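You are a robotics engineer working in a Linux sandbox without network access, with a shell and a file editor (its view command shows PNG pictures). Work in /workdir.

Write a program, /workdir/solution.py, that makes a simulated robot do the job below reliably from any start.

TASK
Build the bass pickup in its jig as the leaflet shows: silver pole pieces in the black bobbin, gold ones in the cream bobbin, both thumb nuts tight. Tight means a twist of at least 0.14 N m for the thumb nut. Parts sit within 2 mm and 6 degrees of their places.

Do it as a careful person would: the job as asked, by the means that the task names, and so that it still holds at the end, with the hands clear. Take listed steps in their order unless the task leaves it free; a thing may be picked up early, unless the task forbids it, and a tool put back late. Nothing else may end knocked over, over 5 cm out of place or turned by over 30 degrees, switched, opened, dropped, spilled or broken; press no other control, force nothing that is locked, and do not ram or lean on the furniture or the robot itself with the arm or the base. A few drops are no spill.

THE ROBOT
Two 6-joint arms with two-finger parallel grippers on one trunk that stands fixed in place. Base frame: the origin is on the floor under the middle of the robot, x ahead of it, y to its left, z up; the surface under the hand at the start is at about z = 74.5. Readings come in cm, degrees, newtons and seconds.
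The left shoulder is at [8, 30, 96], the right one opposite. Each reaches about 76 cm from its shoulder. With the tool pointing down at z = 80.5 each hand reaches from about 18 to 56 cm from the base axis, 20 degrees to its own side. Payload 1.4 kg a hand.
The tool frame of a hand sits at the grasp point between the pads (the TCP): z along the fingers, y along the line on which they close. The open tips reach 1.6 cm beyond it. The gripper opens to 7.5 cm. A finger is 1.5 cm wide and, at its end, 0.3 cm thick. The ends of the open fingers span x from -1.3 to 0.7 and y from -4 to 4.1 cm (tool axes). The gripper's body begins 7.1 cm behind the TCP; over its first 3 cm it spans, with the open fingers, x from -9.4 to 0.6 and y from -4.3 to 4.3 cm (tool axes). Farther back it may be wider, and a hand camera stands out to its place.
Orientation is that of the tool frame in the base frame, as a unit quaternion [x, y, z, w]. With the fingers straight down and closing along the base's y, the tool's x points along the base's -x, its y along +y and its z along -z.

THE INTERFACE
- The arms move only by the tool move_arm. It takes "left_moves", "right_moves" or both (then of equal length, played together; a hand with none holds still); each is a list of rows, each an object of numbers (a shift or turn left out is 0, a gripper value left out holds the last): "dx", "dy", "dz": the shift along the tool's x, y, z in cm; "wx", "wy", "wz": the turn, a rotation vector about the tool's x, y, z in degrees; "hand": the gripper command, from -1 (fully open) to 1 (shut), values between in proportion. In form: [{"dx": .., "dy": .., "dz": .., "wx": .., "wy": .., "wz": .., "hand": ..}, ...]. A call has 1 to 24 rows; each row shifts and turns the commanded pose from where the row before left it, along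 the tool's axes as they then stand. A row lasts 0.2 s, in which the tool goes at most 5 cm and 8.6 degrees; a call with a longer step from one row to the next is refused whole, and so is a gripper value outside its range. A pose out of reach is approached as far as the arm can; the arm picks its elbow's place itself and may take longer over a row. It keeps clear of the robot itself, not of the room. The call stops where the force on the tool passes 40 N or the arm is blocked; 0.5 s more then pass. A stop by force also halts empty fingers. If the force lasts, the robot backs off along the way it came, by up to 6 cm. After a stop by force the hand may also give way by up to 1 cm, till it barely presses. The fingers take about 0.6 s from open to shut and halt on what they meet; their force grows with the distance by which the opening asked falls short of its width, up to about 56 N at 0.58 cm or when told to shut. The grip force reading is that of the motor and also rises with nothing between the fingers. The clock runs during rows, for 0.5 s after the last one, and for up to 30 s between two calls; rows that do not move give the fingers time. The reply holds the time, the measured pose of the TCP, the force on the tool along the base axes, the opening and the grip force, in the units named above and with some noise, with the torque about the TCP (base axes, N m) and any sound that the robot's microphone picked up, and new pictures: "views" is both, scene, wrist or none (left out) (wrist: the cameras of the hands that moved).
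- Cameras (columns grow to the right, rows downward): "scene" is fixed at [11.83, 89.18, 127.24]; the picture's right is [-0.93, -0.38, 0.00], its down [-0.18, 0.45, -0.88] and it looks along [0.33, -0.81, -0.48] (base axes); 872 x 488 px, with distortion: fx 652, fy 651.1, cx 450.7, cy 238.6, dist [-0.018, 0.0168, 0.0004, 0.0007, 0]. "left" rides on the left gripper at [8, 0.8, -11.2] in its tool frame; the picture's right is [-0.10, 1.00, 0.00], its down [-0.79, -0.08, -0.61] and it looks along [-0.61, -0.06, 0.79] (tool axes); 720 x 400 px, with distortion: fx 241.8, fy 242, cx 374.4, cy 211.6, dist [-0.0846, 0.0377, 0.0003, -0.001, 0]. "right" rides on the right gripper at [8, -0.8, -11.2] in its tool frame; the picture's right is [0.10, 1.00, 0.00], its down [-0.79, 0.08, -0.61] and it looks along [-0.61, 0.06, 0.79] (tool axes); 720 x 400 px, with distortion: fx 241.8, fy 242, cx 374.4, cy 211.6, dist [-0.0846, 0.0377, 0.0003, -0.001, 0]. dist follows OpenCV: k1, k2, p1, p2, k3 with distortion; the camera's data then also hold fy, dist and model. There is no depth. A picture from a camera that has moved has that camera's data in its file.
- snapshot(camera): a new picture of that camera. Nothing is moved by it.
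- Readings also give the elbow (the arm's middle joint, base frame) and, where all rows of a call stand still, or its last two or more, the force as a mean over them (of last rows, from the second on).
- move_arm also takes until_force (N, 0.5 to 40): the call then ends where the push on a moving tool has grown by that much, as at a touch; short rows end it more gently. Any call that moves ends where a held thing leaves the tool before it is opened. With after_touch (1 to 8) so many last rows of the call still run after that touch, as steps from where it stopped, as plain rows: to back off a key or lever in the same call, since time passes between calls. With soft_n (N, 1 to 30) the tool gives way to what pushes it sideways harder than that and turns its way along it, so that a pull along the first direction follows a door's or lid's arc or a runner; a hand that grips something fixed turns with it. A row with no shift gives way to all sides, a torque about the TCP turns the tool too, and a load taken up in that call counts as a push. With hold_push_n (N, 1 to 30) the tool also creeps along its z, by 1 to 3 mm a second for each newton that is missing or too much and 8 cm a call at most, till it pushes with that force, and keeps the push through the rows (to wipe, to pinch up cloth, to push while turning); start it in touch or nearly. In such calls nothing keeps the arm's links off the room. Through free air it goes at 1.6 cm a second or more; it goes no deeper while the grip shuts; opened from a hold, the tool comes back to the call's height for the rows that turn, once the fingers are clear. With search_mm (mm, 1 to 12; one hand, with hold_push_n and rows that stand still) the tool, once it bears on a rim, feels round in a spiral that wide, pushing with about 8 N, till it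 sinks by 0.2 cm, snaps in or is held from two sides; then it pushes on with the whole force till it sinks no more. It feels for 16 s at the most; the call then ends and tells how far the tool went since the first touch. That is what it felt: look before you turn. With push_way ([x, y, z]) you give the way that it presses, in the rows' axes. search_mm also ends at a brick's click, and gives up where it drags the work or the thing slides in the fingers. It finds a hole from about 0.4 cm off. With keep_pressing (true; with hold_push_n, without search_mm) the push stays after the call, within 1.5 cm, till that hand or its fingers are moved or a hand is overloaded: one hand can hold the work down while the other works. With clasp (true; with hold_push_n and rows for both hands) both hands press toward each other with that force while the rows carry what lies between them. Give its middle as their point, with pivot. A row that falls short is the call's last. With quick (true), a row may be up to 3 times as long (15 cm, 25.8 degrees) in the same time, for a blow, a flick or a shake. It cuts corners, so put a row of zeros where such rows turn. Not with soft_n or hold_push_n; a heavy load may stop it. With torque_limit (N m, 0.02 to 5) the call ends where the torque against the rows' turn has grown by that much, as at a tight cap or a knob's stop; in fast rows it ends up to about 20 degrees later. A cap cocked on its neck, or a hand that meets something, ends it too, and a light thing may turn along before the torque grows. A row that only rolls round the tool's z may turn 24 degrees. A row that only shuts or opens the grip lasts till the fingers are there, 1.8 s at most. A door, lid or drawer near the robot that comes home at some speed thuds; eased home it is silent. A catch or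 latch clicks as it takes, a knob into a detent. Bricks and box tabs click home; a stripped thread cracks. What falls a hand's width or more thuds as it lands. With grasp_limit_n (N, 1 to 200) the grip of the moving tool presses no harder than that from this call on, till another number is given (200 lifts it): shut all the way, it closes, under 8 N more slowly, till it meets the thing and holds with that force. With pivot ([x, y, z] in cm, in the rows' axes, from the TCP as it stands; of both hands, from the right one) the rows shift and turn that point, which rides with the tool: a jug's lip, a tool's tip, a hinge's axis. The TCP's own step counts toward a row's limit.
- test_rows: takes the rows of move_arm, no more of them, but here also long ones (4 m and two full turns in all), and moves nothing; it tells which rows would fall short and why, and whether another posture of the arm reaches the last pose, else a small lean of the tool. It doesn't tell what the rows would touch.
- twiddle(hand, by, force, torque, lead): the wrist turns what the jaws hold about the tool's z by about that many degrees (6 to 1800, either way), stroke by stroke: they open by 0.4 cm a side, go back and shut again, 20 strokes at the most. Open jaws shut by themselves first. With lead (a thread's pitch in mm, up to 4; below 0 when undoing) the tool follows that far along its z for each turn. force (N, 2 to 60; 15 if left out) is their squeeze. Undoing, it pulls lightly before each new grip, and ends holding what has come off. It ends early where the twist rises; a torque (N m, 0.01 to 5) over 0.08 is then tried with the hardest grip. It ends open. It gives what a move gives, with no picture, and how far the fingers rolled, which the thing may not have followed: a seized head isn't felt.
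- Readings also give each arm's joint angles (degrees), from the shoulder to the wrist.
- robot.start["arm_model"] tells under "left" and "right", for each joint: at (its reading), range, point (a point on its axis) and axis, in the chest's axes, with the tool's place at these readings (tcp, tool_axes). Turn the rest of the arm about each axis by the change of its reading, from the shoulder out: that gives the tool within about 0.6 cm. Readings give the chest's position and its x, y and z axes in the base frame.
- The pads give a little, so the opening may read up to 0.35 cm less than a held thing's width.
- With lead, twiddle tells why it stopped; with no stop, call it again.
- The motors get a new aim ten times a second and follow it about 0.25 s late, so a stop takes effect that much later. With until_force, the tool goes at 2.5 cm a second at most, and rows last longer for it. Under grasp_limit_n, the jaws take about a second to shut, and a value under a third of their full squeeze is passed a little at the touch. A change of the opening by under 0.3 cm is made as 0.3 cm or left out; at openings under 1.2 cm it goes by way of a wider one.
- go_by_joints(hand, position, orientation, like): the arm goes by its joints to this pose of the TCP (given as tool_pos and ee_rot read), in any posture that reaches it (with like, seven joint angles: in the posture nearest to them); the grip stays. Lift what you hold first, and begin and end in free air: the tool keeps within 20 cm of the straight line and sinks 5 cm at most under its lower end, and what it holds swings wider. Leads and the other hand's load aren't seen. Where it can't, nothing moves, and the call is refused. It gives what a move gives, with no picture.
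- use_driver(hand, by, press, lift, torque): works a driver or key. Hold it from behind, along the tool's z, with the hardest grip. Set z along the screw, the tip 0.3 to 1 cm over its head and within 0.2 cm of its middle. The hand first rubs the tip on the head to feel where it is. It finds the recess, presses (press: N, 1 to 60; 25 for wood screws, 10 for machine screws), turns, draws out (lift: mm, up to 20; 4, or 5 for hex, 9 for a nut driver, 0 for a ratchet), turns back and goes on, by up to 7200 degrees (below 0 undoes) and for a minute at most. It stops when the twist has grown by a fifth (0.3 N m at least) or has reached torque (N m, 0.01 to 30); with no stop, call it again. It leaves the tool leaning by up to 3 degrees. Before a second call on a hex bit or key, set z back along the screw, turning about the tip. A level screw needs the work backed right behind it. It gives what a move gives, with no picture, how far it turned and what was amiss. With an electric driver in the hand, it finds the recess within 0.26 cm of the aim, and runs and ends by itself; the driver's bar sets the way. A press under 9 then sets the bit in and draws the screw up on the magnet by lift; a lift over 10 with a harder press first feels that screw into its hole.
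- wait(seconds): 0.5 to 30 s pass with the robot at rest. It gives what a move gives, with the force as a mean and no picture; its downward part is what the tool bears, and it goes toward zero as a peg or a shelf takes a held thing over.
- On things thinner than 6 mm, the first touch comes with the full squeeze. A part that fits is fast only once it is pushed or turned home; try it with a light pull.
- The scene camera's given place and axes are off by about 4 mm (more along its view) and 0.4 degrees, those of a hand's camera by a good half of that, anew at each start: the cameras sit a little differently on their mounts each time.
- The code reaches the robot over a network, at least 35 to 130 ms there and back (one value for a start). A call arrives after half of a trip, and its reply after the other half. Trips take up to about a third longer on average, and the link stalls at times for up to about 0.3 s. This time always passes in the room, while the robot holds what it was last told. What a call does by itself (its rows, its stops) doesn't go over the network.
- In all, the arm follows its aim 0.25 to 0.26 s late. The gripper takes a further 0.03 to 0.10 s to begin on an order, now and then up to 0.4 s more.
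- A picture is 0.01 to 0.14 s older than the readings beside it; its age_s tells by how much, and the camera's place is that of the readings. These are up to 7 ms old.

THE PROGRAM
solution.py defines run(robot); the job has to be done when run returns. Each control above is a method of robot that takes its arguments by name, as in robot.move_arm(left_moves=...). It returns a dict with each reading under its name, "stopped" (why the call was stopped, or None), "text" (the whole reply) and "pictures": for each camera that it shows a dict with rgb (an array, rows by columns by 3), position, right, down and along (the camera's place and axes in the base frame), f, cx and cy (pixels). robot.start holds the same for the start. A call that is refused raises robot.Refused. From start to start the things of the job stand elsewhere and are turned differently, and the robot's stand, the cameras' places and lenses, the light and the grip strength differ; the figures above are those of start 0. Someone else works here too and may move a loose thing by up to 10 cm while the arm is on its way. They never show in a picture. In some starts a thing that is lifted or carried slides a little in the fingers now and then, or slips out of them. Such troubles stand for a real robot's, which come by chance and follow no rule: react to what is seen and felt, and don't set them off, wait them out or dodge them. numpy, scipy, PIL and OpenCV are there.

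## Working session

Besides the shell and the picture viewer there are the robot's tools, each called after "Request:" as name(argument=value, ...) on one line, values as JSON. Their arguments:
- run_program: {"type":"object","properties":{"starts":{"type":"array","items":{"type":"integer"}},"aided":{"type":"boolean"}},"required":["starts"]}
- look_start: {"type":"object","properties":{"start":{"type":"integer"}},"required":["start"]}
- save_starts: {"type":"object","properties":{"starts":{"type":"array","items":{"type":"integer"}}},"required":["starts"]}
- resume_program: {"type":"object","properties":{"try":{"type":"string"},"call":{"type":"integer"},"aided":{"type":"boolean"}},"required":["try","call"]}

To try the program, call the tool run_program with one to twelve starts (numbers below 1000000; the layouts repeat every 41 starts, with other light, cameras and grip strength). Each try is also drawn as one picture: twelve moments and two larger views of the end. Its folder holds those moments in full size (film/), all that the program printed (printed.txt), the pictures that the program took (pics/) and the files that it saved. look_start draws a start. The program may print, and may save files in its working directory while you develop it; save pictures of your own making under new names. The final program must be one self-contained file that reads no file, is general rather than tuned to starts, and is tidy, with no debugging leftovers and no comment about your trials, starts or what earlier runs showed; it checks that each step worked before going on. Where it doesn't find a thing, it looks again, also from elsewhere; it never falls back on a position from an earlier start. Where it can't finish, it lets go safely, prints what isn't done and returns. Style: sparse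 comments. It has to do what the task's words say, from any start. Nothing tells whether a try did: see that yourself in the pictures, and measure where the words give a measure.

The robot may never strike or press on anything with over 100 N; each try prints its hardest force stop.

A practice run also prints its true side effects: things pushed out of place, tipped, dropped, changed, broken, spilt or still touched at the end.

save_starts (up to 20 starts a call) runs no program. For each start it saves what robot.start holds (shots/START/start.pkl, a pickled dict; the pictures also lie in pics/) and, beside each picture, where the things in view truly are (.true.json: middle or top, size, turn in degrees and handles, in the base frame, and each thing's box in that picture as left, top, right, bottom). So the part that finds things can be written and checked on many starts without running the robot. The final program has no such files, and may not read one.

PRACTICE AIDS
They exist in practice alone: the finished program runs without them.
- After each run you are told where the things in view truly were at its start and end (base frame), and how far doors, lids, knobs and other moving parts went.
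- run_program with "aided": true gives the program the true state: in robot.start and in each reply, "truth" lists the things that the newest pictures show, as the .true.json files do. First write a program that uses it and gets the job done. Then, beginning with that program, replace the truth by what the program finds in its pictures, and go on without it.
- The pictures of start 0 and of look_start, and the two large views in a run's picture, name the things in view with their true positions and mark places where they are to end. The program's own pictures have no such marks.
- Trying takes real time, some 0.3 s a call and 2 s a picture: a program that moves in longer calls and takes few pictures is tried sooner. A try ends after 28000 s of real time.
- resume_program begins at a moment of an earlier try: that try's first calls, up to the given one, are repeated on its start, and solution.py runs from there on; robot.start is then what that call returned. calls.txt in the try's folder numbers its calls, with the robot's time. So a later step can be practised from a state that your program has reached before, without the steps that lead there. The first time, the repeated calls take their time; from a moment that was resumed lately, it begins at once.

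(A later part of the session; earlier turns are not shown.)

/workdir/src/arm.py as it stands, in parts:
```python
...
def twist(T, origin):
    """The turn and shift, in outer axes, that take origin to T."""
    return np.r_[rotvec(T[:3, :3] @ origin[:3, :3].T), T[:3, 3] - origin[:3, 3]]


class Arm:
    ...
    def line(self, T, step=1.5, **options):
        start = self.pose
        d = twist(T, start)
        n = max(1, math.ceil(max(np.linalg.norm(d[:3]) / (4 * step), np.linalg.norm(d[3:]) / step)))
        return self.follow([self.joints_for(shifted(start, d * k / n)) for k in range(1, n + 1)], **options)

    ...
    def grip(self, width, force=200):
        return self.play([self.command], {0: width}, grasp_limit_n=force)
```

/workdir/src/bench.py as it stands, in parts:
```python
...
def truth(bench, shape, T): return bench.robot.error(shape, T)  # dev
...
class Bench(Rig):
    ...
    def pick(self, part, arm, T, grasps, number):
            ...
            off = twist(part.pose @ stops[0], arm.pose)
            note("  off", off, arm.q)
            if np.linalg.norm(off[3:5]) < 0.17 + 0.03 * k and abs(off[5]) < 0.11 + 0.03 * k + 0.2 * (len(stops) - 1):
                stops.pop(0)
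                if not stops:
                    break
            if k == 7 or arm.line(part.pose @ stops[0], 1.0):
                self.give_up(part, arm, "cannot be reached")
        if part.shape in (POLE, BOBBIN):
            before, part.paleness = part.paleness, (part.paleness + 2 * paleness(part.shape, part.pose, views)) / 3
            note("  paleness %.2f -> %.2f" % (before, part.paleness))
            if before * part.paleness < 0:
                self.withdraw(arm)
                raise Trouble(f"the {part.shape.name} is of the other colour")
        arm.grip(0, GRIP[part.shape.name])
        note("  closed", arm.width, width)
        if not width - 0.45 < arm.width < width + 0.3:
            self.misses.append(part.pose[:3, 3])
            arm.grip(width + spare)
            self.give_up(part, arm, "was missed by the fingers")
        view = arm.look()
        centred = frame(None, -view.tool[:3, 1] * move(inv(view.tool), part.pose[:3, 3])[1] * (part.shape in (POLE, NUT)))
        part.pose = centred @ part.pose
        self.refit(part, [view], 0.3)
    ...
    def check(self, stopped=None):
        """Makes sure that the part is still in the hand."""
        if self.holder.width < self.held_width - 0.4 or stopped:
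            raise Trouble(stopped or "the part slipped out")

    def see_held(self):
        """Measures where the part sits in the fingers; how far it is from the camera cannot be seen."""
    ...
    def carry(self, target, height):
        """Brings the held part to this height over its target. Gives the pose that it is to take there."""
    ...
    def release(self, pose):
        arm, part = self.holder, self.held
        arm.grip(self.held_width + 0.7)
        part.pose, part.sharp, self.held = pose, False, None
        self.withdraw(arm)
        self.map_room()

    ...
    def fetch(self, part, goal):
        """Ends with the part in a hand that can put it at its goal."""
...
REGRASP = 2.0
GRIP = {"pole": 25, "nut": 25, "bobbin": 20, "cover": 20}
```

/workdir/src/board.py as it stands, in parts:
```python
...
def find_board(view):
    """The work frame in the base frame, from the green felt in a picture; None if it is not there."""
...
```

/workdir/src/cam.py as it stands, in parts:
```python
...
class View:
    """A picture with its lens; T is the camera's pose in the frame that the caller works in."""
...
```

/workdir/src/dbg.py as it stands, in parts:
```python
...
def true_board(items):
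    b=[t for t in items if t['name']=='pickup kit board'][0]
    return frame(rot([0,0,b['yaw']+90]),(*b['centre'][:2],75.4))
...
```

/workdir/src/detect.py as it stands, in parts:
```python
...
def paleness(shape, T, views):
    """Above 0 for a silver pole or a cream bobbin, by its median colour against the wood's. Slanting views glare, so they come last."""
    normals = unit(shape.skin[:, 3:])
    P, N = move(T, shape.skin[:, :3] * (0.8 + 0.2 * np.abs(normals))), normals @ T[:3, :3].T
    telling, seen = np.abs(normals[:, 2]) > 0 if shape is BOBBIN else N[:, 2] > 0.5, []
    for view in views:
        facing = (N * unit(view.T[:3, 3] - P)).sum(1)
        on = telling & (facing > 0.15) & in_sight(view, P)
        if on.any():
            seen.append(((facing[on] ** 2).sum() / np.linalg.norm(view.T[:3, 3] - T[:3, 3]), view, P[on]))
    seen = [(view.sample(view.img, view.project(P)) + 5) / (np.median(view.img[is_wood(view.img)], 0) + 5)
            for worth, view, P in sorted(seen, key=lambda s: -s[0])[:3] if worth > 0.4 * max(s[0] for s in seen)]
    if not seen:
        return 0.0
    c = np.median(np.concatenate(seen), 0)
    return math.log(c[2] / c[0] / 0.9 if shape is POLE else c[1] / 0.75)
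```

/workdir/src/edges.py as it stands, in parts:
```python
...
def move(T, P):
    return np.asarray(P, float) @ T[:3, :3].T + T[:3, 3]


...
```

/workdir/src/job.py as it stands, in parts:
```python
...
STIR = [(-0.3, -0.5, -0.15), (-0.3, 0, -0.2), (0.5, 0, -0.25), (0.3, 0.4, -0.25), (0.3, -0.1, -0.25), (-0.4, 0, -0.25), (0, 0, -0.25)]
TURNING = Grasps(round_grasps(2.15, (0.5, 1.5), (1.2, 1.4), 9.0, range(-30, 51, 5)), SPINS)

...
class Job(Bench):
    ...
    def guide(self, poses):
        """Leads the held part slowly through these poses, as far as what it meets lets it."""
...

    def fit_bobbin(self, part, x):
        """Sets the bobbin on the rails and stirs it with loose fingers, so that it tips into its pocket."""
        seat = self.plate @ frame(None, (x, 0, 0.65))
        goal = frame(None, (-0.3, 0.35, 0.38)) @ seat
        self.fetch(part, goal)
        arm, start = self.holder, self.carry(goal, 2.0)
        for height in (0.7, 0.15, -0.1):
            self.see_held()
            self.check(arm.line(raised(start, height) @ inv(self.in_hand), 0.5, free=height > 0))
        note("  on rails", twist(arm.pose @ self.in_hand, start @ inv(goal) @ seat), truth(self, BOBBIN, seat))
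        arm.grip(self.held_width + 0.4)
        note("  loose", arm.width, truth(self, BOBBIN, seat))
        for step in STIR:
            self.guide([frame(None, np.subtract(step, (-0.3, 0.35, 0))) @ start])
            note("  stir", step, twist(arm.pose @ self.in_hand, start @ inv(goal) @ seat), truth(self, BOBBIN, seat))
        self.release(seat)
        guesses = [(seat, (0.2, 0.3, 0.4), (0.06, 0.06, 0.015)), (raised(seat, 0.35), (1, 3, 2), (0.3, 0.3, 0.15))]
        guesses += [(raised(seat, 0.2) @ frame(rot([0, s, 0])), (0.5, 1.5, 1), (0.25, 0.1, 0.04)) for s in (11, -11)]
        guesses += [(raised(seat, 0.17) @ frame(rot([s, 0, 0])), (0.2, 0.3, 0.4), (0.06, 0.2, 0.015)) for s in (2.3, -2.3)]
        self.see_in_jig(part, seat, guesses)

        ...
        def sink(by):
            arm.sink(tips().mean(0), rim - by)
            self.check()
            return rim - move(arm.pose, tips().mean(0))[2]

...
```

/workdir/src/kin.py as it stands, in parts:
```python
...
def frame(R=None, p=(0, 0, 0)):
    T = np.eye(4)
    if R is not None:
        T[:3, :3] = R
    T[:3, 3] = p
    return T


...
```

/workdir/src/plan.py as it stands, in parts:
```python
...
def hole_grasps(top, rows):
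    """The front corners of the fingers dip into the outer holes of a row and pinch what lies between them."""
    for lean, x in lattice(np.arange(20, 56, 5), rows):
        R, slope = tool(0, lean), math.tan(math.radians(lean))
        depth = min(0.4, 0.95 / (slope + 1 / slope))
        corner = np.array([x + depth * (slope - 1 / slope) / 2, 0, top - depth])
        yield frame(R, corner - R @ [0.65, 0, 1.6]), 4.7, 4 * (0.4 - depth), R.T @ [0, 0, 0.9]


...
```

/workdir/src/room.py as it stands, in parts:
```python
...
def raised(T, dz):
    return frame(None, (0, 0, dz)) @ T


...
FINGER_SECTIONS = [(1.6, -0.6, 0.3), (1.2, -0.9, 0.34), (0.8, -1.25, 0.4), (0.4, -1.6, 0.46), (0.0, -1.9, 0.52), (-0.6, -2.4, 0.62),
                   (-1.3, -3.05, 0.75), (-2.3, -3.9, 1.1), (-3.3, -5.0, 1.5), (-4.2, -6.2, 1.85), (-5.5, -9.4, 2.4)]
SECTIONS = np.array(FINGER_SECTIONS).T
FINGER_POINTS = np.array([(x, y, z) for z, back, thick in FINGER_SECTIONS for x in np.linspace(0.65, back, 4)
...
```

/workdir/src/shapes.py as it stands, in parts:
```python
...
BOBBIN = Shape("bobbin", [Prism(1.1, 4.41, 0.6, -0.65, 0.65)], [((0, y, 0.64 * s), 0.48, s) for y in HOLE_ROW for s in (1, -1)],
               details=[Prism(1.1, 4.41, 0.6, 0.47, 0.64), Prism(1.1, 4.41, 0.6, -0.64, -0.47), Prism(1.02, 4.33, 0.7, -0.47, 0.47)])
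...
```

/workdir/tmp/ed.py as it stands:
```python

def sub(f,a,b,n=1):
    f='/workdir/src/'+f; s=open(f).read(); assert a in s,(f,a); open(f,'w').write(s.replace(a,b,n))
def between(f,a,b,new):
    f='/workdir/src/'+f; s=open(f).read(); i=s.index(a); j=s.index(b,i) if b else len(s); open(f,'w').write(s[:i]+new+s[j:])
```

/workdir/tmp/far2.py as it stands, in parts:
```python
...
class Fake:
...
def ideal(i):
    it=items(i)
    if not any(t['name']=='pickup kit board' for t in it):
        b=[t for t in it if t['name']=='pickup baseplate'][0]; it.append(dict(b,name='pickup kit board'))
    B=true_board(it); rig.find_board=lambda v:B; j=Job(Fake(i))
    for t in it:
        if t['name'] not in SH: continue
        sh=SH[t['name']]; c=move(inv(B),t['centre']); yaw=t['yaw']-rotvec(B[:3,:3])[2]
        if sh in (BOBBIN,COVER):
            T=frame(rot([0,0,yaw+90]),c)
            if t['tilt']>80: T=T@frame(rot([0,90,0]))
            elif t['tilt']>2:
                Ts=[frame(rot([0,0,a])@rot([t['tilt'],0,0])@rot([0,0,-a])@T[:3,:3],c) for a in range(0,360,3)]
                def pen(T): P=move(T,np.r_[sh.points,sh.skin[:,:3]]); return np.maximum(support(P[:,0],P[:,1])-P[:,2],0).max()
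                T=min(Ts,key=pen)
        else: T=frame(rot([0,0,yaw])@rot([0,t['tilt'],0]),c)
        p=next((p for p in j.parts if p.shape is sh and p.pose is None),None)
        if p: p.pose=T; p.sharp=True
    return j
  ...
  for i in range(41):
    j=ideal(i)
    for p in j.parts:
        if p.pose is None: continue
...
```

```bash
cd /workdir; ./lg 056_start24 "" | sed 's/  */ /g' | cut -c1-170 | grep -v "^ off\|^stud"; cat runs/056_start24/calls.txt | sed -n 84,93p | cut -c1-200; grep -i "sound\|thud" runs/056_start24/printed.txt | head
```

```text
== 056_start24
found cover [ 7.51 -20.02 0.99] [ 0. -0. 1.] 0.00 TRUE[-0.01 0.02 0.01] t0 y-5 #47
found bobbin [12.4 8.99 0.69] [0.02 0.02 1. ] 0.52 TRUE[ 0. 0.01 -0.09] t0 y51 #47
found bobbin [-22.76 16.34 -0.26] [ 0.01 -0. 1. ] -0.63 TRUE[ 0.06 -0.04 -0.04] t0 y-4 #47
found nut [-11.7 -33.15 0.01] [-0.91 0.38 0.14] 0.00 TRUE[-0. 0.05 0.09] t80 y-8 #47
found nut [ -0.51 -24.81 0.97] [-0.89 -0.44 0.12] 0.00 TRUE[0.01 0.01 0.13] t90 y-66 #47
found pole [-9.5 -7.6 1.09] [ 0. -0. 1.] -0.64 TRUE[-0. 0. 0.01] t0 y34 #47
found pole [-9.9 8.3 1.09] [0. 0. 1.] -0.59 TRUE[ 0. -0. 0.01] t0 y-34 #47
found pole [-14.5 -17.45 0.2 ] [-0. -0. 1.] -0.78 TRUE[0. 0.05 0. ] t0 y85 #47
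found pole [-8.11 34.02 0.2 ] [ 0. -0. 1.] 0.69 TRUE[ 0.01 -0.02 0. ] t0 y13 #47
found pole [-13.31 -25.32 1.11] [-0. -0. 1.] -0.68 TRUE[ 0.01 0.02 -0.01] t0 y2 #47
found pole [-9.7 5.71 1.08] [-0. -0. 1.] 0.56 TRUE[-0. -0.01 0.02] t0 y74 #47
found pole [-9.8 11.62 1.09] [0. 0. 1.] 0.66 TRUE[ 0. -0.02 0.01] t0 y82 #47
found pole [-5.51 -9.5 1.11] [0. 0. 1.] 0.17 TRUE[ 0.01 -0. -0.01] t0 y6 #47
>>> 1 0
found bobbin [12.42 8.96 0.66] [0.01 0.01 1. ] 0.67 TRUE[-0.02 0.04 -0.06] t0 y51 #61
route bobbin [12.42 8.96 0.66] left cost 11.2 direct inf start 6.7 to [-21.01 41.05 -0.25] [0. 0. 1.] G [-35. -35. -85.] [ 0. -3.85 1.29]
 refit bobbin share 0.70 [ 0.01 -0.15 0.2 0.01 0.07 -0. ] [222] TRUE[-0.04 -0.02 -0.06] t0 y51 #63
 refit bobbin share 0.56 [ 0.16 -0.02 -0.26 -0.01 -0.04 -0. ] [87] TRUE[-0.03 0.02 -0.06] t0 y51 #65
 paleness 0.67 -> 0.74
 closed 2.13 2.2
 refit bobbin share 0.54 [ 0.09 0.07 0.61 0.03 -0.03 0. ] [83] TRUE[-0.06 -0.05 -0.06] t0 y52 #67
 in hand [-2.09 0.02 3.42] [-0.71 -0. -0.7 ]
carry cost [3.55]
 held bobbin shares [0.63 0.62 0.61] [-0.08 -0.29 -0.14 -0.01 -0.02 -0.01] 109 TRUE[-0.05 -0.26 0.08] t0 y60 #70
 lower [-0.18 0.49 0.13 -0.16 -0. -0.09]
 held bobbin shares [0.63 0.63 0.63] [ 0.04 -0.03 0.06 -0. 0.01 -0. ] 69 TRUE[-0.07 -0.22 0. ] t1 y60 #72
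 lower [-0.21 -0.06 -0.14 -0.02 -0.03 0.02]
found bobbin [-21.12 40.8 -0.27] [-0.01 -0. 1. ] 0.62 TRUE[ 0.02 0. -0.03] t0 y60 #79
route bobbin [-21.12 40.8 -0.27] left cost 1.3 direct 1.3 start 0.6 to [0.9 0.34 3.33] [0. 0. 1.] G [ 0. -40. 0.] [-0.6 0. 1.89]
 refit bobbin share 0.69 [-0.02 0.1 -1.05 0.13 -0.02 -0.01] [11] TRUE[-0.11 0.02 -0.02] t0 y60 #81
 refit bobbin share 0.70 [ 0.04 0.02 0.28 -0.02 -0.03 -0.02] [12] TRUE[-0.09 0.05 -0. ] t0 y60 #83
 refit bobbin share 0.67 [ 0.08 0. 0.27 -0. 0. -0.02] [11] TRUE[-0.08 0.05 0.02] t0 y60 #85
 paleness 0.62 -> 0.47
 closed 4.59 4.7
 refit bobbin share 0.67 [ 0.17 -0.26 -0.23 0.25 0.1 0.02] [11] TRUE[-0.14 -0.05 0.09] t0 y60 #87
 in hand [ 0.86 -0.02 1.97] [-0.65 -0. -0.76]
carry cost [0.6]
!! stopped stopped in row 12 (left hand): the held thing left the tool; the commanded pose is now the measured one 89
Trying again: stopped in row 12 (left hand): the held thing left the tool; the commanded pose is now the measured one
found bobbin [-1.43 24.44 1.12] [ 0.9 0.43 -0.01] -0.05 TRUE[ 0.03 -0.04 -0.02] t90 y25 #97
Trying again: the bobbin is of the other colour
route bobbin [-1.43 24.44 1.12] left cost 2.8 direct 5.2 start 1.0 to [-25.11 1.06 0.34] [-0. -0.71 0.71] G [62. 80. 80.] [ 1.8 1.19 -0. ]
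 refit bobbin share 0.70 [-0.14 0.17 0.21 0.05 -0.02 -0. ] [179] TRUE[-0.03 -0.02 -0.02] t90 y25 #99
 refit bobbin share 0.64 [-0.18 0.2 -0.04 -0. -0.02 -0. ] [178] TRUE[-0.03 -0.01 -0.02] t90 y25 #101
 paleness -0.05 -> -0.02
 closed 1.26 1.3
 refit bobbin share 0.60 [-0.11 0.02 -0.06 0. 0.02 -0. ] [183] TRUE[-0.03 0.07 -0.01] t90 y25 #103
 in hand [-1.57 -0.02 1.18] [-0. -1. 0.01]
carry cost [1.89]
 held bobbin shares [0.56 0.57 0.54] [-0. 1.45 0.17 -0.02 -0.01 -0.01] 39 TRUE[0.05 0.02 0.09] t44 y-90 #107
 lower [ 0.41 -0.12 0.06 -0.02 0.08 -0.19]
 held bobbin shares [0.55 0.56 0.56] [ 0.05 0.01 -0.02 0. -0. 0. ] 46 TRUE[0.06 0.06 0.07] t44 y-88 #109
 lower [ 0.11 0.02 -0.05 -0.05 -0. 0.04]
found bobbin [-25.21 0.66 -0.28] [-0. 0.08 1. ] 0.73 TRUE[ 0.01 0.04 -0.02] t0 y-87 #116
Trying again: the bobbin is of the other colour
<<< False 116
84 139.1 s move_arm
85 139.2 s snapshot
86 140.6 s move_arm
87 140.7 s snapshot
88 142.0 s move_arm
89 145.7 s move_arm
90 146.5 s go_by_joints
91 147.3 s move_arm
92 148.6 s move_arm
93 150.3 s move_arm
```

```bash
cd /workdir; cat > tmp/e2.py <<'EOF'
from ed import *
between('job.py','    def fit_bobbin','        self.release(seat)\n        guesses','''    def fit_bobbin(self, part, x):
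        """Dips one corner into the pocket, slides it against the end rail and then the far rail, and lets the rest drop in."""
        seat = self.plate @ frame(None, (x, 0, 0.65))
        corner = frame(None, (1.1, -4.4, -0.65))

        def dipped(x, y, z, pitch, roll):
            return seat @ corner @ frame(rot([pitch, roll, 0]), (x, y, z)) @ inv(corner)

        start = dipped(*DIP[0])
        self.fetch(part, start)
        way_up = inv(start) @ self.carry(start, 2.0)
        for height in (0.7, 0.0):
            self.see_held()
            self.check(self.holder.line(raised(start, height) @ way_up @ inv(self.in_hand), 0.5))
        self.guide([dipped(*step) @ way_up for step in DIP[1:]])
        note("  stir", twist(self.holder.pose @ self.in_hand, seat @ way_up), truth(self, BOBBIN, seat))
''')
between('job.py','STIR =','TURNING =','''# The way of a bobbin's lowest corner from its seat, pressing beyond what stops it: x, y, z, pitch, roll.
DIP = [(-0.45, 0.55, 0.7, 3, 10), (-0.45, 0.55, -0.4, 3, 10), (-0.45, -0.8, -0.4, 3, 10), (-0.45, -0.6, -0.5, 0, 10),
       (0.7, -0.2, -0.6, 0, 10), (0.5, 0, -0.6, 0, 4), (0.1, 0, -0.2, 0, 4)]
''')
sub('detect.py',"c[1] / 0.75)","c[1] / (0.45 + 0.3 * abs(T[2, 2])))")
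sub('bench.py',"""        arm.grip(0, GRIP[part.shape.name])
        note("  closed\"""","""        if in_holes:
            arm.sink(FINGER_CORNER, move(arm.pose, FINGER_CORNER)[2] - 0.25)
        arm.grip(0, GRIP[part.shape.name])
        note("  closed\"""")
sub('plan.py',"corner - R @ [0.65, 0, 1.6])","corner - R @ FINGER_CORNER)")
sub('room.py',"SECTIONS = np.array(FINGER_SECTIONS).T","SECTIONS, FINGER_CORNER = np.array(FINGER_SECTIONS).T, np.array([0.65, 0, 1.6])")
sub('bench.py','"bobbin": 20, "cover": 20}','"bobbin": 28, "cover": 28}')
EOF
cd tmp; python e2.py
```

```text
(no output)
```

Request:
run_program(starts=[2,0,24,1], aided=true)

```text
start 2: the program ran to its end; ended at 355 s after 250 calls; force stops 0; side effects: none; picture: runs/057_start2/film.png
truly, at the start (base frame, cm): wound bobbin middle [55.7, 19.0, 76.0], turned -97.0 degrees; pole piece middle [35.0, 9.7, 75.6], turned 120.0 degrees; pole piece middle [49.4, -6.3, 76.5], turned 97.0 degrees; pole piece middle [43.4, 19.8, 76.5], turned 109.0 degrees; pole piece middle [53.1, 34.0, 75.6], turned -61.0 degrees; wound bobbin middle [63.6, 9.0, 76.0], turned -177.0 degrees; pole piece middle [47.8, -32.2, 75.0], turned 179.0 degrees; pole piece middle [41.2, -20.0, 76.5], turned -74.0 degrees; pole piece middle [42.8, -17.6, 76.5], turned -13.0 degrees; pole piece middle [44.3, 28.5, 76.5], turned -124.0 degrees; bass pickup cover middle [64.4, -14.8, 76.4], turned 75.0 degrees; thumb nut middle [45.2, 0.9, 76.5], turned -107.0 degrees; thumb nut middle [54.4, -30.3, 76.5], turned -131.0 degrees; pickup baseplate middle [54.5, 0.0, 78.2], turned -90.0 degrees; pickup kit board middle [54.5, 0.0, 76.1], turned -90.0 degrees
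truly, at the end (base frame, cm): wound bobbin middle [53.4, -0.1, 78.3], turned -90.0 degrees; pole piece middle [35.0, 9.7, 75.6], turned 120.0 degrees; pole piece middle [49.4, -6.3, 76.5], turned 97.0 degrees; pole piece middle [43.4, 19.8, 76.5], turned 109.0 degrees; pole piece middle [53.1, 34.0, 75.6], turned -61.0 degrees; wound bobbin middle [55.7, 0.0, 78.3], turned -90.0 degrees; pole piece middle [47.8, -32.2, 75.0], turned 179.0 degrees; pole piece middle [41.2, -20.0, 76.5], turned -74.0 degrees; pole piece middle [42.8, -17.6, 76.5], turned -13.0 degrees; pole piece middle [44.3, 28.5, 76.5], turned -124.0 degrees; bass pickup cover middle [64.4, -14.8, 76.4], turned 75.0 degrees; thumb nut middle [45.4, 0.9, 76.5], turned -19.0 degrees; thumb nut middle [54.5, -30.5, 76.5], turned -42.0 degrees; pickup baseplate middle [54.5, -0.1, 78.2], turned -90.0 degrees; pickup kit board middle [54.5, 0.0, 76.1], turned -90.0 degrees; pickup leaflet middle [82.7, -9.0, 87.8], turned -91.0 degrees
truly, parts that move: piano eighth octave c key slides from 0 (shut) to 10 (open) mm: -0 at the start, -0 to -0 on the way, -0 at the end

start 0: the program ran to its end; ended at 317 s after 209 calls; force stops 0; side effects: none; picture: runs/057_start0/film.png
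truly, at the start (base frame, cm): wound bobbin middle [38.6, 30.0, 76.0], turned 79.0 degrees; pole piece middle [47.1, 21.5, 76.5], turned -180.0 degrees; pole piece middle [35.7, -21.8, 75.6], turned 71.0 degrees; pole piece middle [48.8, 47.9, 75.6], turned 6.0 degrees; pole piece middle [37.8, 20.1, 76.5], turned 158.0 degrees; wound bobbin middle [57.3, 14.7, 76.0], turned 99.0 degrees; pole piece middle [28.6, -11.8, 75.6], turned -88.0 degrees; pole piece middle [30.2, 2.8, 75.6], turned -21.0 degrees; pole piece middle [42.8, 3.8, 76.5], turned 109.0 degrees; pole piece middle [29.2, 14.9, 75.6], turned -11.0 degrees; bass pickup cover middle [60.7, -8.7, 76.4], turned -115.0 degrees; thumb nut middle [48.6, -15.4, 76.4], turned -23.0 degrees; thumb nut middle [46.4, -0.1, 76.5], turned 63.0 degrees; pickup baseplate middle [49.5, 10.0, 78.2], turned -90.0 degrees; pickup kit board middle [49.5, 10.0, 76.1], turned -90.0 degrees; yellow band t-shirt middle [51.2, 60.8, 78.0], its own corners (two of the hem, then the upper outer ends) [[55.4, 63.4, 74.6], [51.5, 59.7, 74.6], [39.9, 63.5, 74.6], [48.2, 64.4, 74.6]], the middle of its top edge [48.1, 62.9, 80.3], 16% lying open
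truly, at the end (base frame, cm): wound bobbin middle [48.4, 9.9, 78.3], turned 90.0 degrees; pole piece middle [47.1, 21.5, 76.5], turned -180.0 degrees; pole piece middle [35.7, -21.8, 75.6], turned 71.0 degrees; pole piece middle [48.8, 47.9, 75.6], turned 6.0 degrees; pole piece middle [37.8, 20.1, 76.5], turned 158.0 degrees; wound bobbin middle [50.7, 9.9, 78.3], turned 90.0 degrees; pole piece middle [28.6, -11.8, 75.6], turned -88.0 degrees; pole piece middle [30.2, 2.8, 75.6], turned -21.0 degrees; pole piece middle [42.8, 3.8, 76.5], turned 109.0 degrees; pole piece middle [29.2, 14.9, 75.6], turned -11.0 degrees; bass pickup cover middle [60.7, -8.7, 76.4], turned -115.0 degrees; thumb nut middle [48.6, -15.4, 76.4], turned -23.0 degrees; thumb nut middle [46.6, -0.1, 76.4], turned 27.0 degrees; pickup baseplate middle [49.6, 9.9, 78.2], turned -90.0 degrees; pickup kit board middle [49.5, 10.0, 76.1], turned -90.0 degrees; pickup leaflet middle [78.0, 10.0, 87.8], turned -90.0 degrees
truly, parts that move: piano eighth octave c key slides from 0 (shut) to 10 (open) mm: -0 at the start, -0 to -0 on the way, -0 at the end; piano seventh octave g key slides from 0 (shut) to 10 (open) mm: -0 at the start, -0 to -0 on the way, -0 at the end

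start 24: the program ran to its end; ended at 318 s after 216 calls; force stops 0; side effects: none; picture: runs/057_start24/film.png
truly, at the start (base frame, cm): wound bobbin middle [36.8, 21.3, 75.1], turned 86.0 degrees; pole piece middle [51.4, 39.0, 75.6], turned -77.0 degrees; pole piece middle [54.0, -4.5, 76.5], turned -84.0 degrees; pole piece middle [49.7, 16.6, 76.5], turned -8.0 degrees; pole piece middle [49.8, 10.7, 76.5], turned -16.0 degrees; wound bobbin middle [71.9, 14.0, 76.0], turned 141.0 degrees; pole piece middle [46.2, -20.3, 76.5], turned 92.0 degrees; pole piece middle [50.0, -2.6, 76.5], turned 124.0 degrees; pole piece middle [45.0, -12.4, 75.6], turned -5.0 degrees; pole piece middle [49.6, 13.3, 76.5], turned -124.0 degrees; bass pickup cover middle [67.0, -15.0, 76.4], turned -95.0 degrees; thumb nut middle [47.8, -28.1, 75.5], turned -98.0 degrees; thumb nut middle [59.0, -19.8, 76.5], turned 24.0 degrees; pickup baseplate middle [59.5, 5.0, 78.2], turned -90.0 degrees; pickup kit board middle [59.5, 5.0, 76.1], turned -90.0 degrees
truly, at the end (base frame, cm): wound bobbin middle [58.4, 4.9, 78.3], turned 90.0 degrees; pole piece middle [51.4, 39.0, 75.6], turned -77.0 degrees; pole piece middle [54.0, -4.5, 76.5], turned -84.0 degrees; pole piece middle [49.7, 16.6, 76.5], turned -8.0 degrees; pole piece middle [49.8, 10.7, 76.5], turned -16.0 degrees; wound bobbin middle [60.8, 4.9, 78.3], turned 90.0 degrees; pole piece middle [46.2, -20.3, 76.5], turned 92.0 degrees; pole piece middle [50.0, -2.6, 76.5], turned 124.0 degrees; pole piece middle [45.0, -12.4, 75.6], turned -5.0 degrees; pole piece middle [49.6, 13.3, 76.5], turned -124.0 degrees; bass pickup cover middle [67.0, -15.0, 76.4], turned -95.0 degrees;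 thumb nut middle [47.8, -28.1, 75.5], turned -98.0 degrees; thumb nut middle [59.1, -20.0, 76.5], turned -65.0 degrees; pickup baseplate middle [59.6, 5.0, 78.2], turned -90.0 degrees; pickup kit board middle [59.5, 5.0, 76.1], turned -90.0 degrees; pickup leaflet middle [87.3, 5.1, 87.8], turned -90.0 degrees
truly, parts that move: piano seventh octave a key slides from 0 (shut) to 10 (open) mm: -0 at the start, -0 to -0 on the way, -0 at the end; piano eighth octave c key slides from 0 (shut) to 10 (open) mm: -0 at the start, -0 to -0 on the way, -0 at the end

start 1: the program ran to its end; ended at 314 s after 215 calls; force stops 0; side effects: none; picture: runs/057_start1/film.png
truly, at the start (base frame, cm): wound bobbin middle [59.9, -2.1, 75.6], turned 50.0 degrees; pole piece middle [59.0, -28.6, 76.5], turned -74.0 degrees; pole piece middle [32.2, -31.1, 75.0], turned -140.0 degrees; pole piece middle [69.9, -6.4, 75.6], turned 68.0 degrees; pole piece middle [59.5, -11.2, 76.5], turned -99.0 degrees; wound bobbin middle [57.5, -40.0, 76.0], turned 93.0 degrees; pole piece middle [36.5, -33.4, 76.5], turned -150.0 degrees; pole piece middle [18.1, -32.4, 75.6], turned 107.0 degrees; pole piece middle [24.9, -31.0, 75.6], turned 69.0 degrees; pole piece middle [47.4, -25.6, 76.5], turned -22.0 degrees; bass pickup cover middle [46.5, -55.6, 76.4], turned 27.0 degrees; thumb nut middle [37.3, -46.5, 76.9], turned -135.0 degrees; thumb nut middle [40.9, -24.7, 76.5], turned 84.0 degrees; pickup baseplate middle [49.1, -35.0, 78.2], turned -135.0 degrees; pickup kit board middle [49.1, -35.0, 76.1], turned -135.0 degrees; pickup leaflet middle [69.3, -55.1, 87.8], turned -135.0 degrees
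truly, at the end (base frame, cm): wound bobbin middle [48.3, -34.3, 78.3], turned 45.0 degrees; pole piece middle [59.0, -28.6, 76.5], turned -74.0 degrees; pole piece middle [32.2, -31.1, 75.0], turned -140.0 degrees; pole piece middle [69.9, -6.4, 75.6], turned 68.0 degrees; pole piece middle [59.5, -11.3, 76.5], turned -99.0 degrees; wound bobbin middle [50.0, -35.9, 78.3], turned 45.0 degrees; pole piece middle [36.5, -33.4, 76.5], turned -150.0 degrees; pole piece middle [18.1, -32.4, 75.6], turned 107.0 degrees; pole piece middle [24.9, -31.0, 75.6], turned 69.0 degrees; pole piece middle [47.4, -25.6, 76.5], turned -22.0 degrees; bass pickup cover middle [46.5, -55.7, 76.4], turned 27.0 degrees; thumb nut middle [37.3, -46.5, 76.9], turned -135.0 degrees; thumb nut middle [41.1, -24.7, 76.5], turned -6.0 degrees; pickup baseplate middle [49.1, -35.1, 78.2], turned -135.0 degrees; pickup kit board middle [49.1, -35.0, 76.1], turned -135.0 degrees; pickup leaflet middle [69.3, -55.1, 87.8], turned -135.0 degrees
truly, parts that move: piano eighth octave c key slides from 0 (shut) to 10 (open) mm: -0 at the start, -0 to -0 on the way, -0 at the end; piano seventh octave a key slides from 0 (shut) to 10 (open) mm: -0 at the start, -0 to -0 on the way, -0 at the end; piano seventh octave b key slides from 0 (shut) to 10 (open) mm: -0 at the start, -0 to -0 on the way, -0 at the end
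```

```bash
cd /workdir; ./lg 057 "Trying|!!|Error|Refused|way to|<<<|stir|in jig" 150 | sed 's/  */ /g'
```

```text
== 057_start0
 stir [-0.36 4.27 -0.27 0.07 -0.07 0.14] TRUE[ 0.12 -0.09 0.15] t6 y0 #82
 in jig [-0.02 0.09 -0.21 0.06 -0.02 -0. ] [0.75 0.76 0.58 0.49 0.37 0.37] TRUE[-0.04 -0.07 -0.05] t0 y0 #88
<<< True 88
 stir [ 0.07 4.5 -0.28 0.02 -0.01 0.09] TRUE[0.02 0.01 0.15] t6 y0 #107
 in jig [-0.03 0.08 -0.13 0.06 -0.02 -0. ] [0.77 0.77 0.59 0.51 0.38 0.37] TRUE[-0.03 -0.07 -0.05] t0 y0 #113
<<< True 113
 stir [-0.19 4.4 -0.26 0.08 0.01 0.12] TRUE[ 0.12 -0.09 0.15] t6 y0 #130
 in jig [-0.04 0.08 -0.17 0.06 -0.03 -0.01] [0.77 0.78 0.57 0.51 0.37 0.37] TRUE[-0.04 -0.06 -0.04] t0 y0 #136
<<< True 136
 stir [ 0.14 4.23 -0.22 0.07 -0.07 0.08] TRUE[0.1 0.01 0.05] t5 y0 #157
 in jig [-0.02 0.07 0.05 0.07 -0.04 0. ] [0.45 0.43 0.36 0.39 0.31 0.36] TRUE[ 0.03 -0.05 -0.05] t0 y0 #163
<<< True 163
 stir [ 0.04 4.09 -0.12 0.11 -0. 0.06] TRUE[ 0.1 -0.09 0.15] t4 y0 #180
 in jig [-0.02 0.08 0.01 0.07 -0.01 0. ] [0.43 0.44 0.37 0.38 0.35 0.36] TRUE[ 0.03 -0.08 -0.05] t0 y0 #186
<<< True 186
 stir [-0.02 4.35 -0.1 0.18 0.02 0.09] TRUE[ 0.1 -0.09 0.15] t6 y0 #203
 in jig [-0.02 0.08 0.11 0.09 -0.04 0. ] [0.43 0.42 0.36 0.37 0.3 0.36] TRUE[ 0.02 -0.05 -0.05] t0 y0 #209
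<<< True 209
== 057_start1
 stir [ 0.2 4.42 -0.09 0.1 -0.01 0.1 ] TRUE[0.09 0.01 0.15] t7 y0 #70
 in jig [-0.32 2.54 0.16 0.01 -0.03 0.03] [0.72 0.77 0.6 0.5 0.48 0.51] TRUE[ 0.09 0.04 -0.08] t0 y0 #76
<<< True 76
 stir [ 0.26 4.59 -0.09 0.07 -0.02 0.08] TRUE[ 0.16 -0.06 0.15] t6 y0 #93
 in jig [-0.04 0.1 -0.03 0.05 0.01 0. ] [0.71 0.74 0.53 0.46 0.49 0.49] TRUE[ 0.04 0. -0.05] t0 y0 #99
<<< True 99
 stir [ 0.32 4.5 -0.05 0.13 -0.03 0.09] TRUE[ 0.16 -0.06 0.15] t7 y0 #116
 in jig [-0.11 2.51 0.01 0.03 -0.05 0.02] [0.73 0.78 0.62 0.51 0.46 0.48] TRUE[ 0.06 0.06 -0.07] t0 y0 #122
<<< True 122
 stir [ 0. 4.22 -0.2 0.13 -0.08 0.06] TRUE[ 0.14 -0.06 0.15] t6 y0 #163
 in jig [-0.03 0.06 -0.03 0.06 -0.05 -0. ] [0.43 0.41 0.37 0.42 0.29 0.34] TRUE[ 0.08 -0.01 -0.05] t0 y0 #169
<<< True 169
 stir [ 0.06 4.09 -0.03 0.15 -0.08 0.07] TRUE[ 0.14 -0.06 0.15] t6 y0 #186
 in jig [-0.04 0.06 -0.08 0.05 -0.04 -0. ] [0.43 0.39 0.38 0.4 0.27 0.33] TRUE[ 0.08 -0.01 -0.05] t0 y0 #192
<<< True 192
 stir [ 0.06 4.33 -0.03 0.15 -0.06 0.06] TRUE[ 0.14 -0.06 0.15] t7 y0 #209
 in jig [-0.03 0.05 -0.15 0.06 -0.03 -0. ] [0.42 0.39 0.35 0.44 0.26 0.34] TRUE[ 0.08 -0.03 -0.05] t0 y0 #215
<<< True 215
== 057_start2
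 stir [0.14 4.2 0.14 0.15 0.04 0.2 ] TRUE[ 0.12 -0.01 0.15] t6 y0 #102
 in jig [ 0.05 -0.03 -0.29 0.06 -0.03 0. ] [0.74 0.74 0.46 0.64 0.39 0.35] TRUE[-0.04 0.01 -0.05] t0 y0 #108
<<< True 108
 stir [ 0.34 4.31 -0.22 0.08 -0.05 0.12] TRUE[ 0.12 -0.01 0.05] t5 y0 #129
 in jig [ 0.03 -0.01 -0.14 0.06 -0.03 -0. ] [0.76 0.76 0.49 0.65 0.38 0.34] TRUE[-0.04 0.02 -0.05] t0 y0 #135
<<< True 135
 stir [ 0.26 4.3 -0.05 0.07 -0.08 0.09] TRUE[ 0.12 -0.01 0.05] t6 y0 #154
 in jig [ 0.02 -0.01 -0.24 0.05 -0.01 0. ] [0.76 0.77 0.49 0.66 0.39 0.35] TRUE[ 0.07 0. -0.05] t0 y0 #160
<<< True 160
 stir [-0.23 3.98 0.31 0.06 0.07 0.13] TRUE[ 0.1 -0.1 0.05] t4 y0 #185
 in jig [-0.16 -3.75 -0.45 0.19 -0.05 -0.01] [0.47 0.55 0.25 0.42 0.3 0.27] TRUE[-0.09 -0.06 -0.04] t0 y0 #191
<<< True 191
 stir [-0.17 4.15 0.02 0.1 0.03 0.05] TRUE[ 0.1 -0. 0.05] t5 y0 #208
 in jig [-0.19 -3.61 -0.57 0.16 0. -0.01] [0.47 0.54 0.28 0.4 0.31 0.26] TRUE[-0.06 -0. -0.04] t0 y0 #214
<<< True 214
Trying again: the bobbin is of the other colour
 stir [-0.07 4.02 0.11 0.14 -0.04 0.15] TRUE[ 0.1 -0.1 0.15] t6 y0 #244
 in jig [ 0.03 0.07 -0.33 0.06 0. -0. ] [0.45 0.48 0.35 0.38 0.3 0.24] TRUE[ 0.04 -0.1 -0.05] t0 y0 #250
<<< True 250
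== 057_start24
 stir [-0.08 4.12 0.25 0.06 -0.09 0.12] TRUE[ 0.1 -0.08 0.05] t4 y0 #98
 in jig [-0.05 -0.09 -0.03 0.05 -0.01 0.01] [0.66 0.68 0.42 0.6 0.38 0.4 ] TRUE[-0.05 -0.07 -0.06] t0 y0 #104
<<< True 104
 stir [0.21 4.21 0.36 0.14 0.14 0.09] TRUE[ 0.1 -0.08 0.05] t4 y0 #121
 in jig [-0.02 -0.11 -0.1 0.05 -0.02 0. ] [0.7 0.7 0.44 0.62 0.38 0.37] TRUE[-0.05 -0.06 -0.05] t0 y0 #127
<<< True 127
 stir [0.12 4.24 0.79 0.1 0.14 0.09] TRUE[0.1 0.02 0.15] t5 y0 #148
 in jig [-0.03 -0.11 -0.13 0.05 -0. 0. ] [0.7 0.71 0.42 0.64 0.35 0.38] TRUE[ 0.05 -0.08 -0.05] t0 y0 #154
<<< True 154
 stir [-0.02 4.15 0.26 0.09 -0.08 0.07] TRUE[ 0.08 -0.08 0.05] t4 y0 #176
 in jig [-0.06 -0.04 -0.14 0.09 -0.02 -0. ] [0.51 0.53 0.37 0.45 0.32 0.25] TRUE[-0.01 -0.06 -0.05] t0 y0 #182
<<< True 182
Trying again: the bobbin is of the other colour
 stir [0.2 4.29 0.04 0.11 0.01 0.03] TRUE[ 0.08 -0.08 0.05] t4 y0 #210
 in jig [-0.02 -0.07 -0.19 0.08 -0.01 -0. ] [0.52 0.55 0.36 0.46 0.31 0.27] TRUE[-0. -0.07 -0.05] t0 y0 #216
<<< True 216
 ok=j.attempt(BOBBIN,shade,j.fit_bobbin,x); print('<<<',ok,j.robot.calls)
ValueError: max() iterable argument is empty
```

```bash
cd /workdir; ./lg 057 "paleness|found bobbin" 100 | sed 's/  */ /g; s/TRUE.*//; s/found bobbin \[.*\] /F/; s/paleness//' | tr '\n' ';'; echo; ./lg 057_start24 "" | grep -B6 "other colour" | cut -c1-130 | head -20
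```

```text
== 057_start0;F0.72 ;F-0.94 ;F0.73 ;  0.73 -> 0.61;  0.61 -> 0.65;  0.65 -> 0.69;F-0.80 ;  -0.80 -> -0.72;  -0.72 -> -0.64;  -0.64 -> -0.64;== 057_start1;F0.29 ;F-0.36 ;F0.41 ;  0.41 -> 0.30;  0.30 -> 0.57;  0.57 -> 0.66;F-0.64 ;  -0.64 -> -0.21;F-0.65 ;  -0.65 -> -0.05;  -0.05 -> -0.08;  -0.08 -> -0.11;== 057_start2;F0.72 ;F-0.48 ;F0.85 ;  0.85 -> 0.76;F0.84 ;  0.84 -> 0.84;  0.84 -> 0.66;  0.66 -> 0.63;F-0.61 ;  -0.61 -> -0.12;  -0.12 -> -0.01;  -0.01 -> 0.04;  0.04 -> 0.00;== 057_start24;F0.53 ;F-0.64 ;F0.64 ;  0.64 -> 0.69;F0.61 ;  0.61 -> 0.53;  0.53 -> 0.68;  0.68 -> 0.72;F-0.65 ;  -0.65 -> -0.07;  -0.07 -> 0.05;  0.05 -> 0.12; max(known, key=lambda p: p. * shade).pose = None;
  off [ 0.23 -0.1  -0.44 -0.1   0.02  0.1 ] [-31.79  49.    81.98   4.88  23.3   19.9 ]
  refit bobbin share 0.71 [-0.03 -0.06  0.09 -0.02 -0.   -0.  ] [243] TRUE[ 0.02 -0.02 -0.06] t0 y0 #190
  off [ 0.32  0.84  0.16 -0.26  0.06 -0.53] [-31.69  49.28  83.19   2.5   23.11  19.3 ]
  refit bobbin share 0.74 [ 0.01 -0.13  0.12  0.01 -0.01  0.  ] [218] TRUE[ 0.02 -0.01 -0.06] t0 y0 #192
  off [-0.23 -0.4   0.16  0.04 -0.1   0.01] [-31.78  49.78  82.8    3.7   23.11  19.5 ]
  paleness -0.07 -> 0.05
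Trying again: the bobbin is of the other colour
```

```bash
cd /workdir; cat > tmp/e3.py <<'EOF'
from ed import *
sub('bench.py',"""        if part.shape in (POLE, BOBBIN):
            before,""","""        if part.shape is POLE:
            before,""")
EOF
cd tmp; python e3.py; python - <<'EOF'
import re
s=open('/workdir/tmp/far2.py').read()
s=s.replace("""    if not any(t['name']=='pickup kit board' for t in it):
        b=[t for t in it if t['name']=='pickup baseplate'][0]; it.append(dict(b,name='pickup kit board'))
    B=true_board(it);""","""    b=[t for t in it if t['name'] in('pickup baseplate','pickup kit board')]
    B=true_board([dict(b[0],name='pickup kit board')]) if b else find_board(View(Fake(i).start['pictures']['scene']));""")
s=s.replace("    j=ideal(i)\n","    j=ideal(i); n=sum(p.pose is not None for p in j.parts)\n    if n<13: print(i,'known',n)\n")
open('/workdir/tmp/far2.py','w').write(s)
EOF
time python far2.py 2>&1 | sed 's/  */ /g'
```

```text
0 jig 50 nut [ -3.1 -10.1 1.1] base [46.4 -0.1] r 50.3 axis-radial 64 tilt 90 cost inf
1 jig 49 bobbin [-15.6 30.9 0.2] base [59.9 -2.1] r 60.7 axis-radial 23 tilt 90 cost inf
1 jig 49 pole [-5.5 34.9 0.2] base [69.9 -6.4] r 68.1 axis-radial 42 tilt 0 cost 8.3
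4 jig 60 cover [ 8.9 -15. 1. ] base [ 68.4 -10. ] r 65.5 axis-radial 26 tilt 0 cost 6.1
4 jig 60 bobbin [15.4 9.6 -0.3] base [74.9 14.6] r 70.6 axis-radial 78 tilt 0 cost inf
6 jig 60 bobbin [11.7 3.6 0.6] base [71.2 3.6] r 70.3 axis-radial 50 tilt 0 cost inf
10 jig 49 pole [-5.3 -9.4 0.5] base [ 38.7 -30.8] r 32.7 axis-radial 41 tilt 90 cost inf
10 jig 49 pole [-5.7 33.7 0.2] base [68.9 0. ] r 69.7 axis-radial 57 tilt 0 cost 8.8
10 jig 49 pole [-8.6 36.6 0.2] base [68.9 4.1] r 68.0 axis-radial 18 tilt 0 cost 5.1
13 jig 50 bobbin [12.8 9.8 0.6] base [62.3 4.8] r 61.7 axis-radial 51 tilt 0 cost 5.2
18 jig 60 bobbin [ 9.7 10.9 0.6] base [69.2 5.9] r 67.6 axis-radial 43 tilt 0 cost inf
19 jig 54 bobbin [14.3 15.6 0.3] base [68.8 10.6] r 65.7 axis-radial 73 tilt 35 cost inf
21 jig 54 bobbin [-15.4 14.2 0.2] base [39.1 14.2] r 36.7 axis-radial 68 tilt 90 cost inf
21 jig 54 pole [-1.6 9. 1.1] base [52.9 9. ] r 51.4 axis-radial 57 tilt 0 cost 5.6
23 jig 60 bobbin [15.5 3.4 -0.3] base [75. 8.4] r 72.3 axis-radial 76 tilt 0 cost inf
24 jig 60 bobbin [12.4 9. 0.6] base [71.9 14. ] r 67.8 axis-radial 25 tilt 0 cost 7.4
25 jig 64 bobbin [8.2 9.8 0.6] base [72.7 9.8] r 69.7 axis-radial 64 tilt 0 cost inf
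27 jig 54 bobbin [11.2 -0.9 0.6] base [65.7 -0.9] r 66.4 axis-radial 32 tilt 0 cost inf
28 jig 46 pole [-1.8 34.3 0.2] base [68.6 -6. ] r 67.0 axis-radial 87 tilt 0 cost 6.2
29 jig 64 cover [ 11.9 -17.5 1. ] base [ 76.4 -22.5] r 70.8 axis-radial 78 tilt 0 cost inf
29 jig 64 bobbin [14.3 17.7 0.4] base [78.8 12.7] r 74.8 axis-radial 83 tilt 23 cost inf
31 jig 50 bobbin [-15.7 18.3 0.2] base [33.8 23.3] r 28.6 axis-radial 81 tilt 90 cost inf
31 jig 50 pole [-2.4 9. 1.1] base [47.1 14. ] r 44.1 axis-radial 80 tilt 0 cost inf
33 jig 60 cover [12.4 -4.9 1. ] base [71.9 -4.9] r 70.5 axis-radial 57 tilt 0 cost inf
33 jig 60 bobbin [14.7 13.3 0.3] base [74.2 13.3] r 70.2 axis-radial 82 tilt 37 cost inf
36 jig 53 pole [-6.6 33.9 0.2] base [72. -2.8] r 71.4 axis-radial 51 tilt 0 cost inf
36 jig 53 pole [-11.6 33.1 0.2] base [67.9 0.1] r 68.7 axis-radial 82 tilt 0 cost 6.2
38 jig 54 bobbin [12.7 2.9 0.6] base [67.2 -2.1] r 67.3 axis-radial 58 tilt 0 cost inf
38 jig 54 pole [-3. 9.2 1.1] base [51.5 4.2] r 52.3 axis-radial 34 tilt 0 cost 6.9
real	0m52.142s
user	0m48.345s
sys	0m3.509s
```

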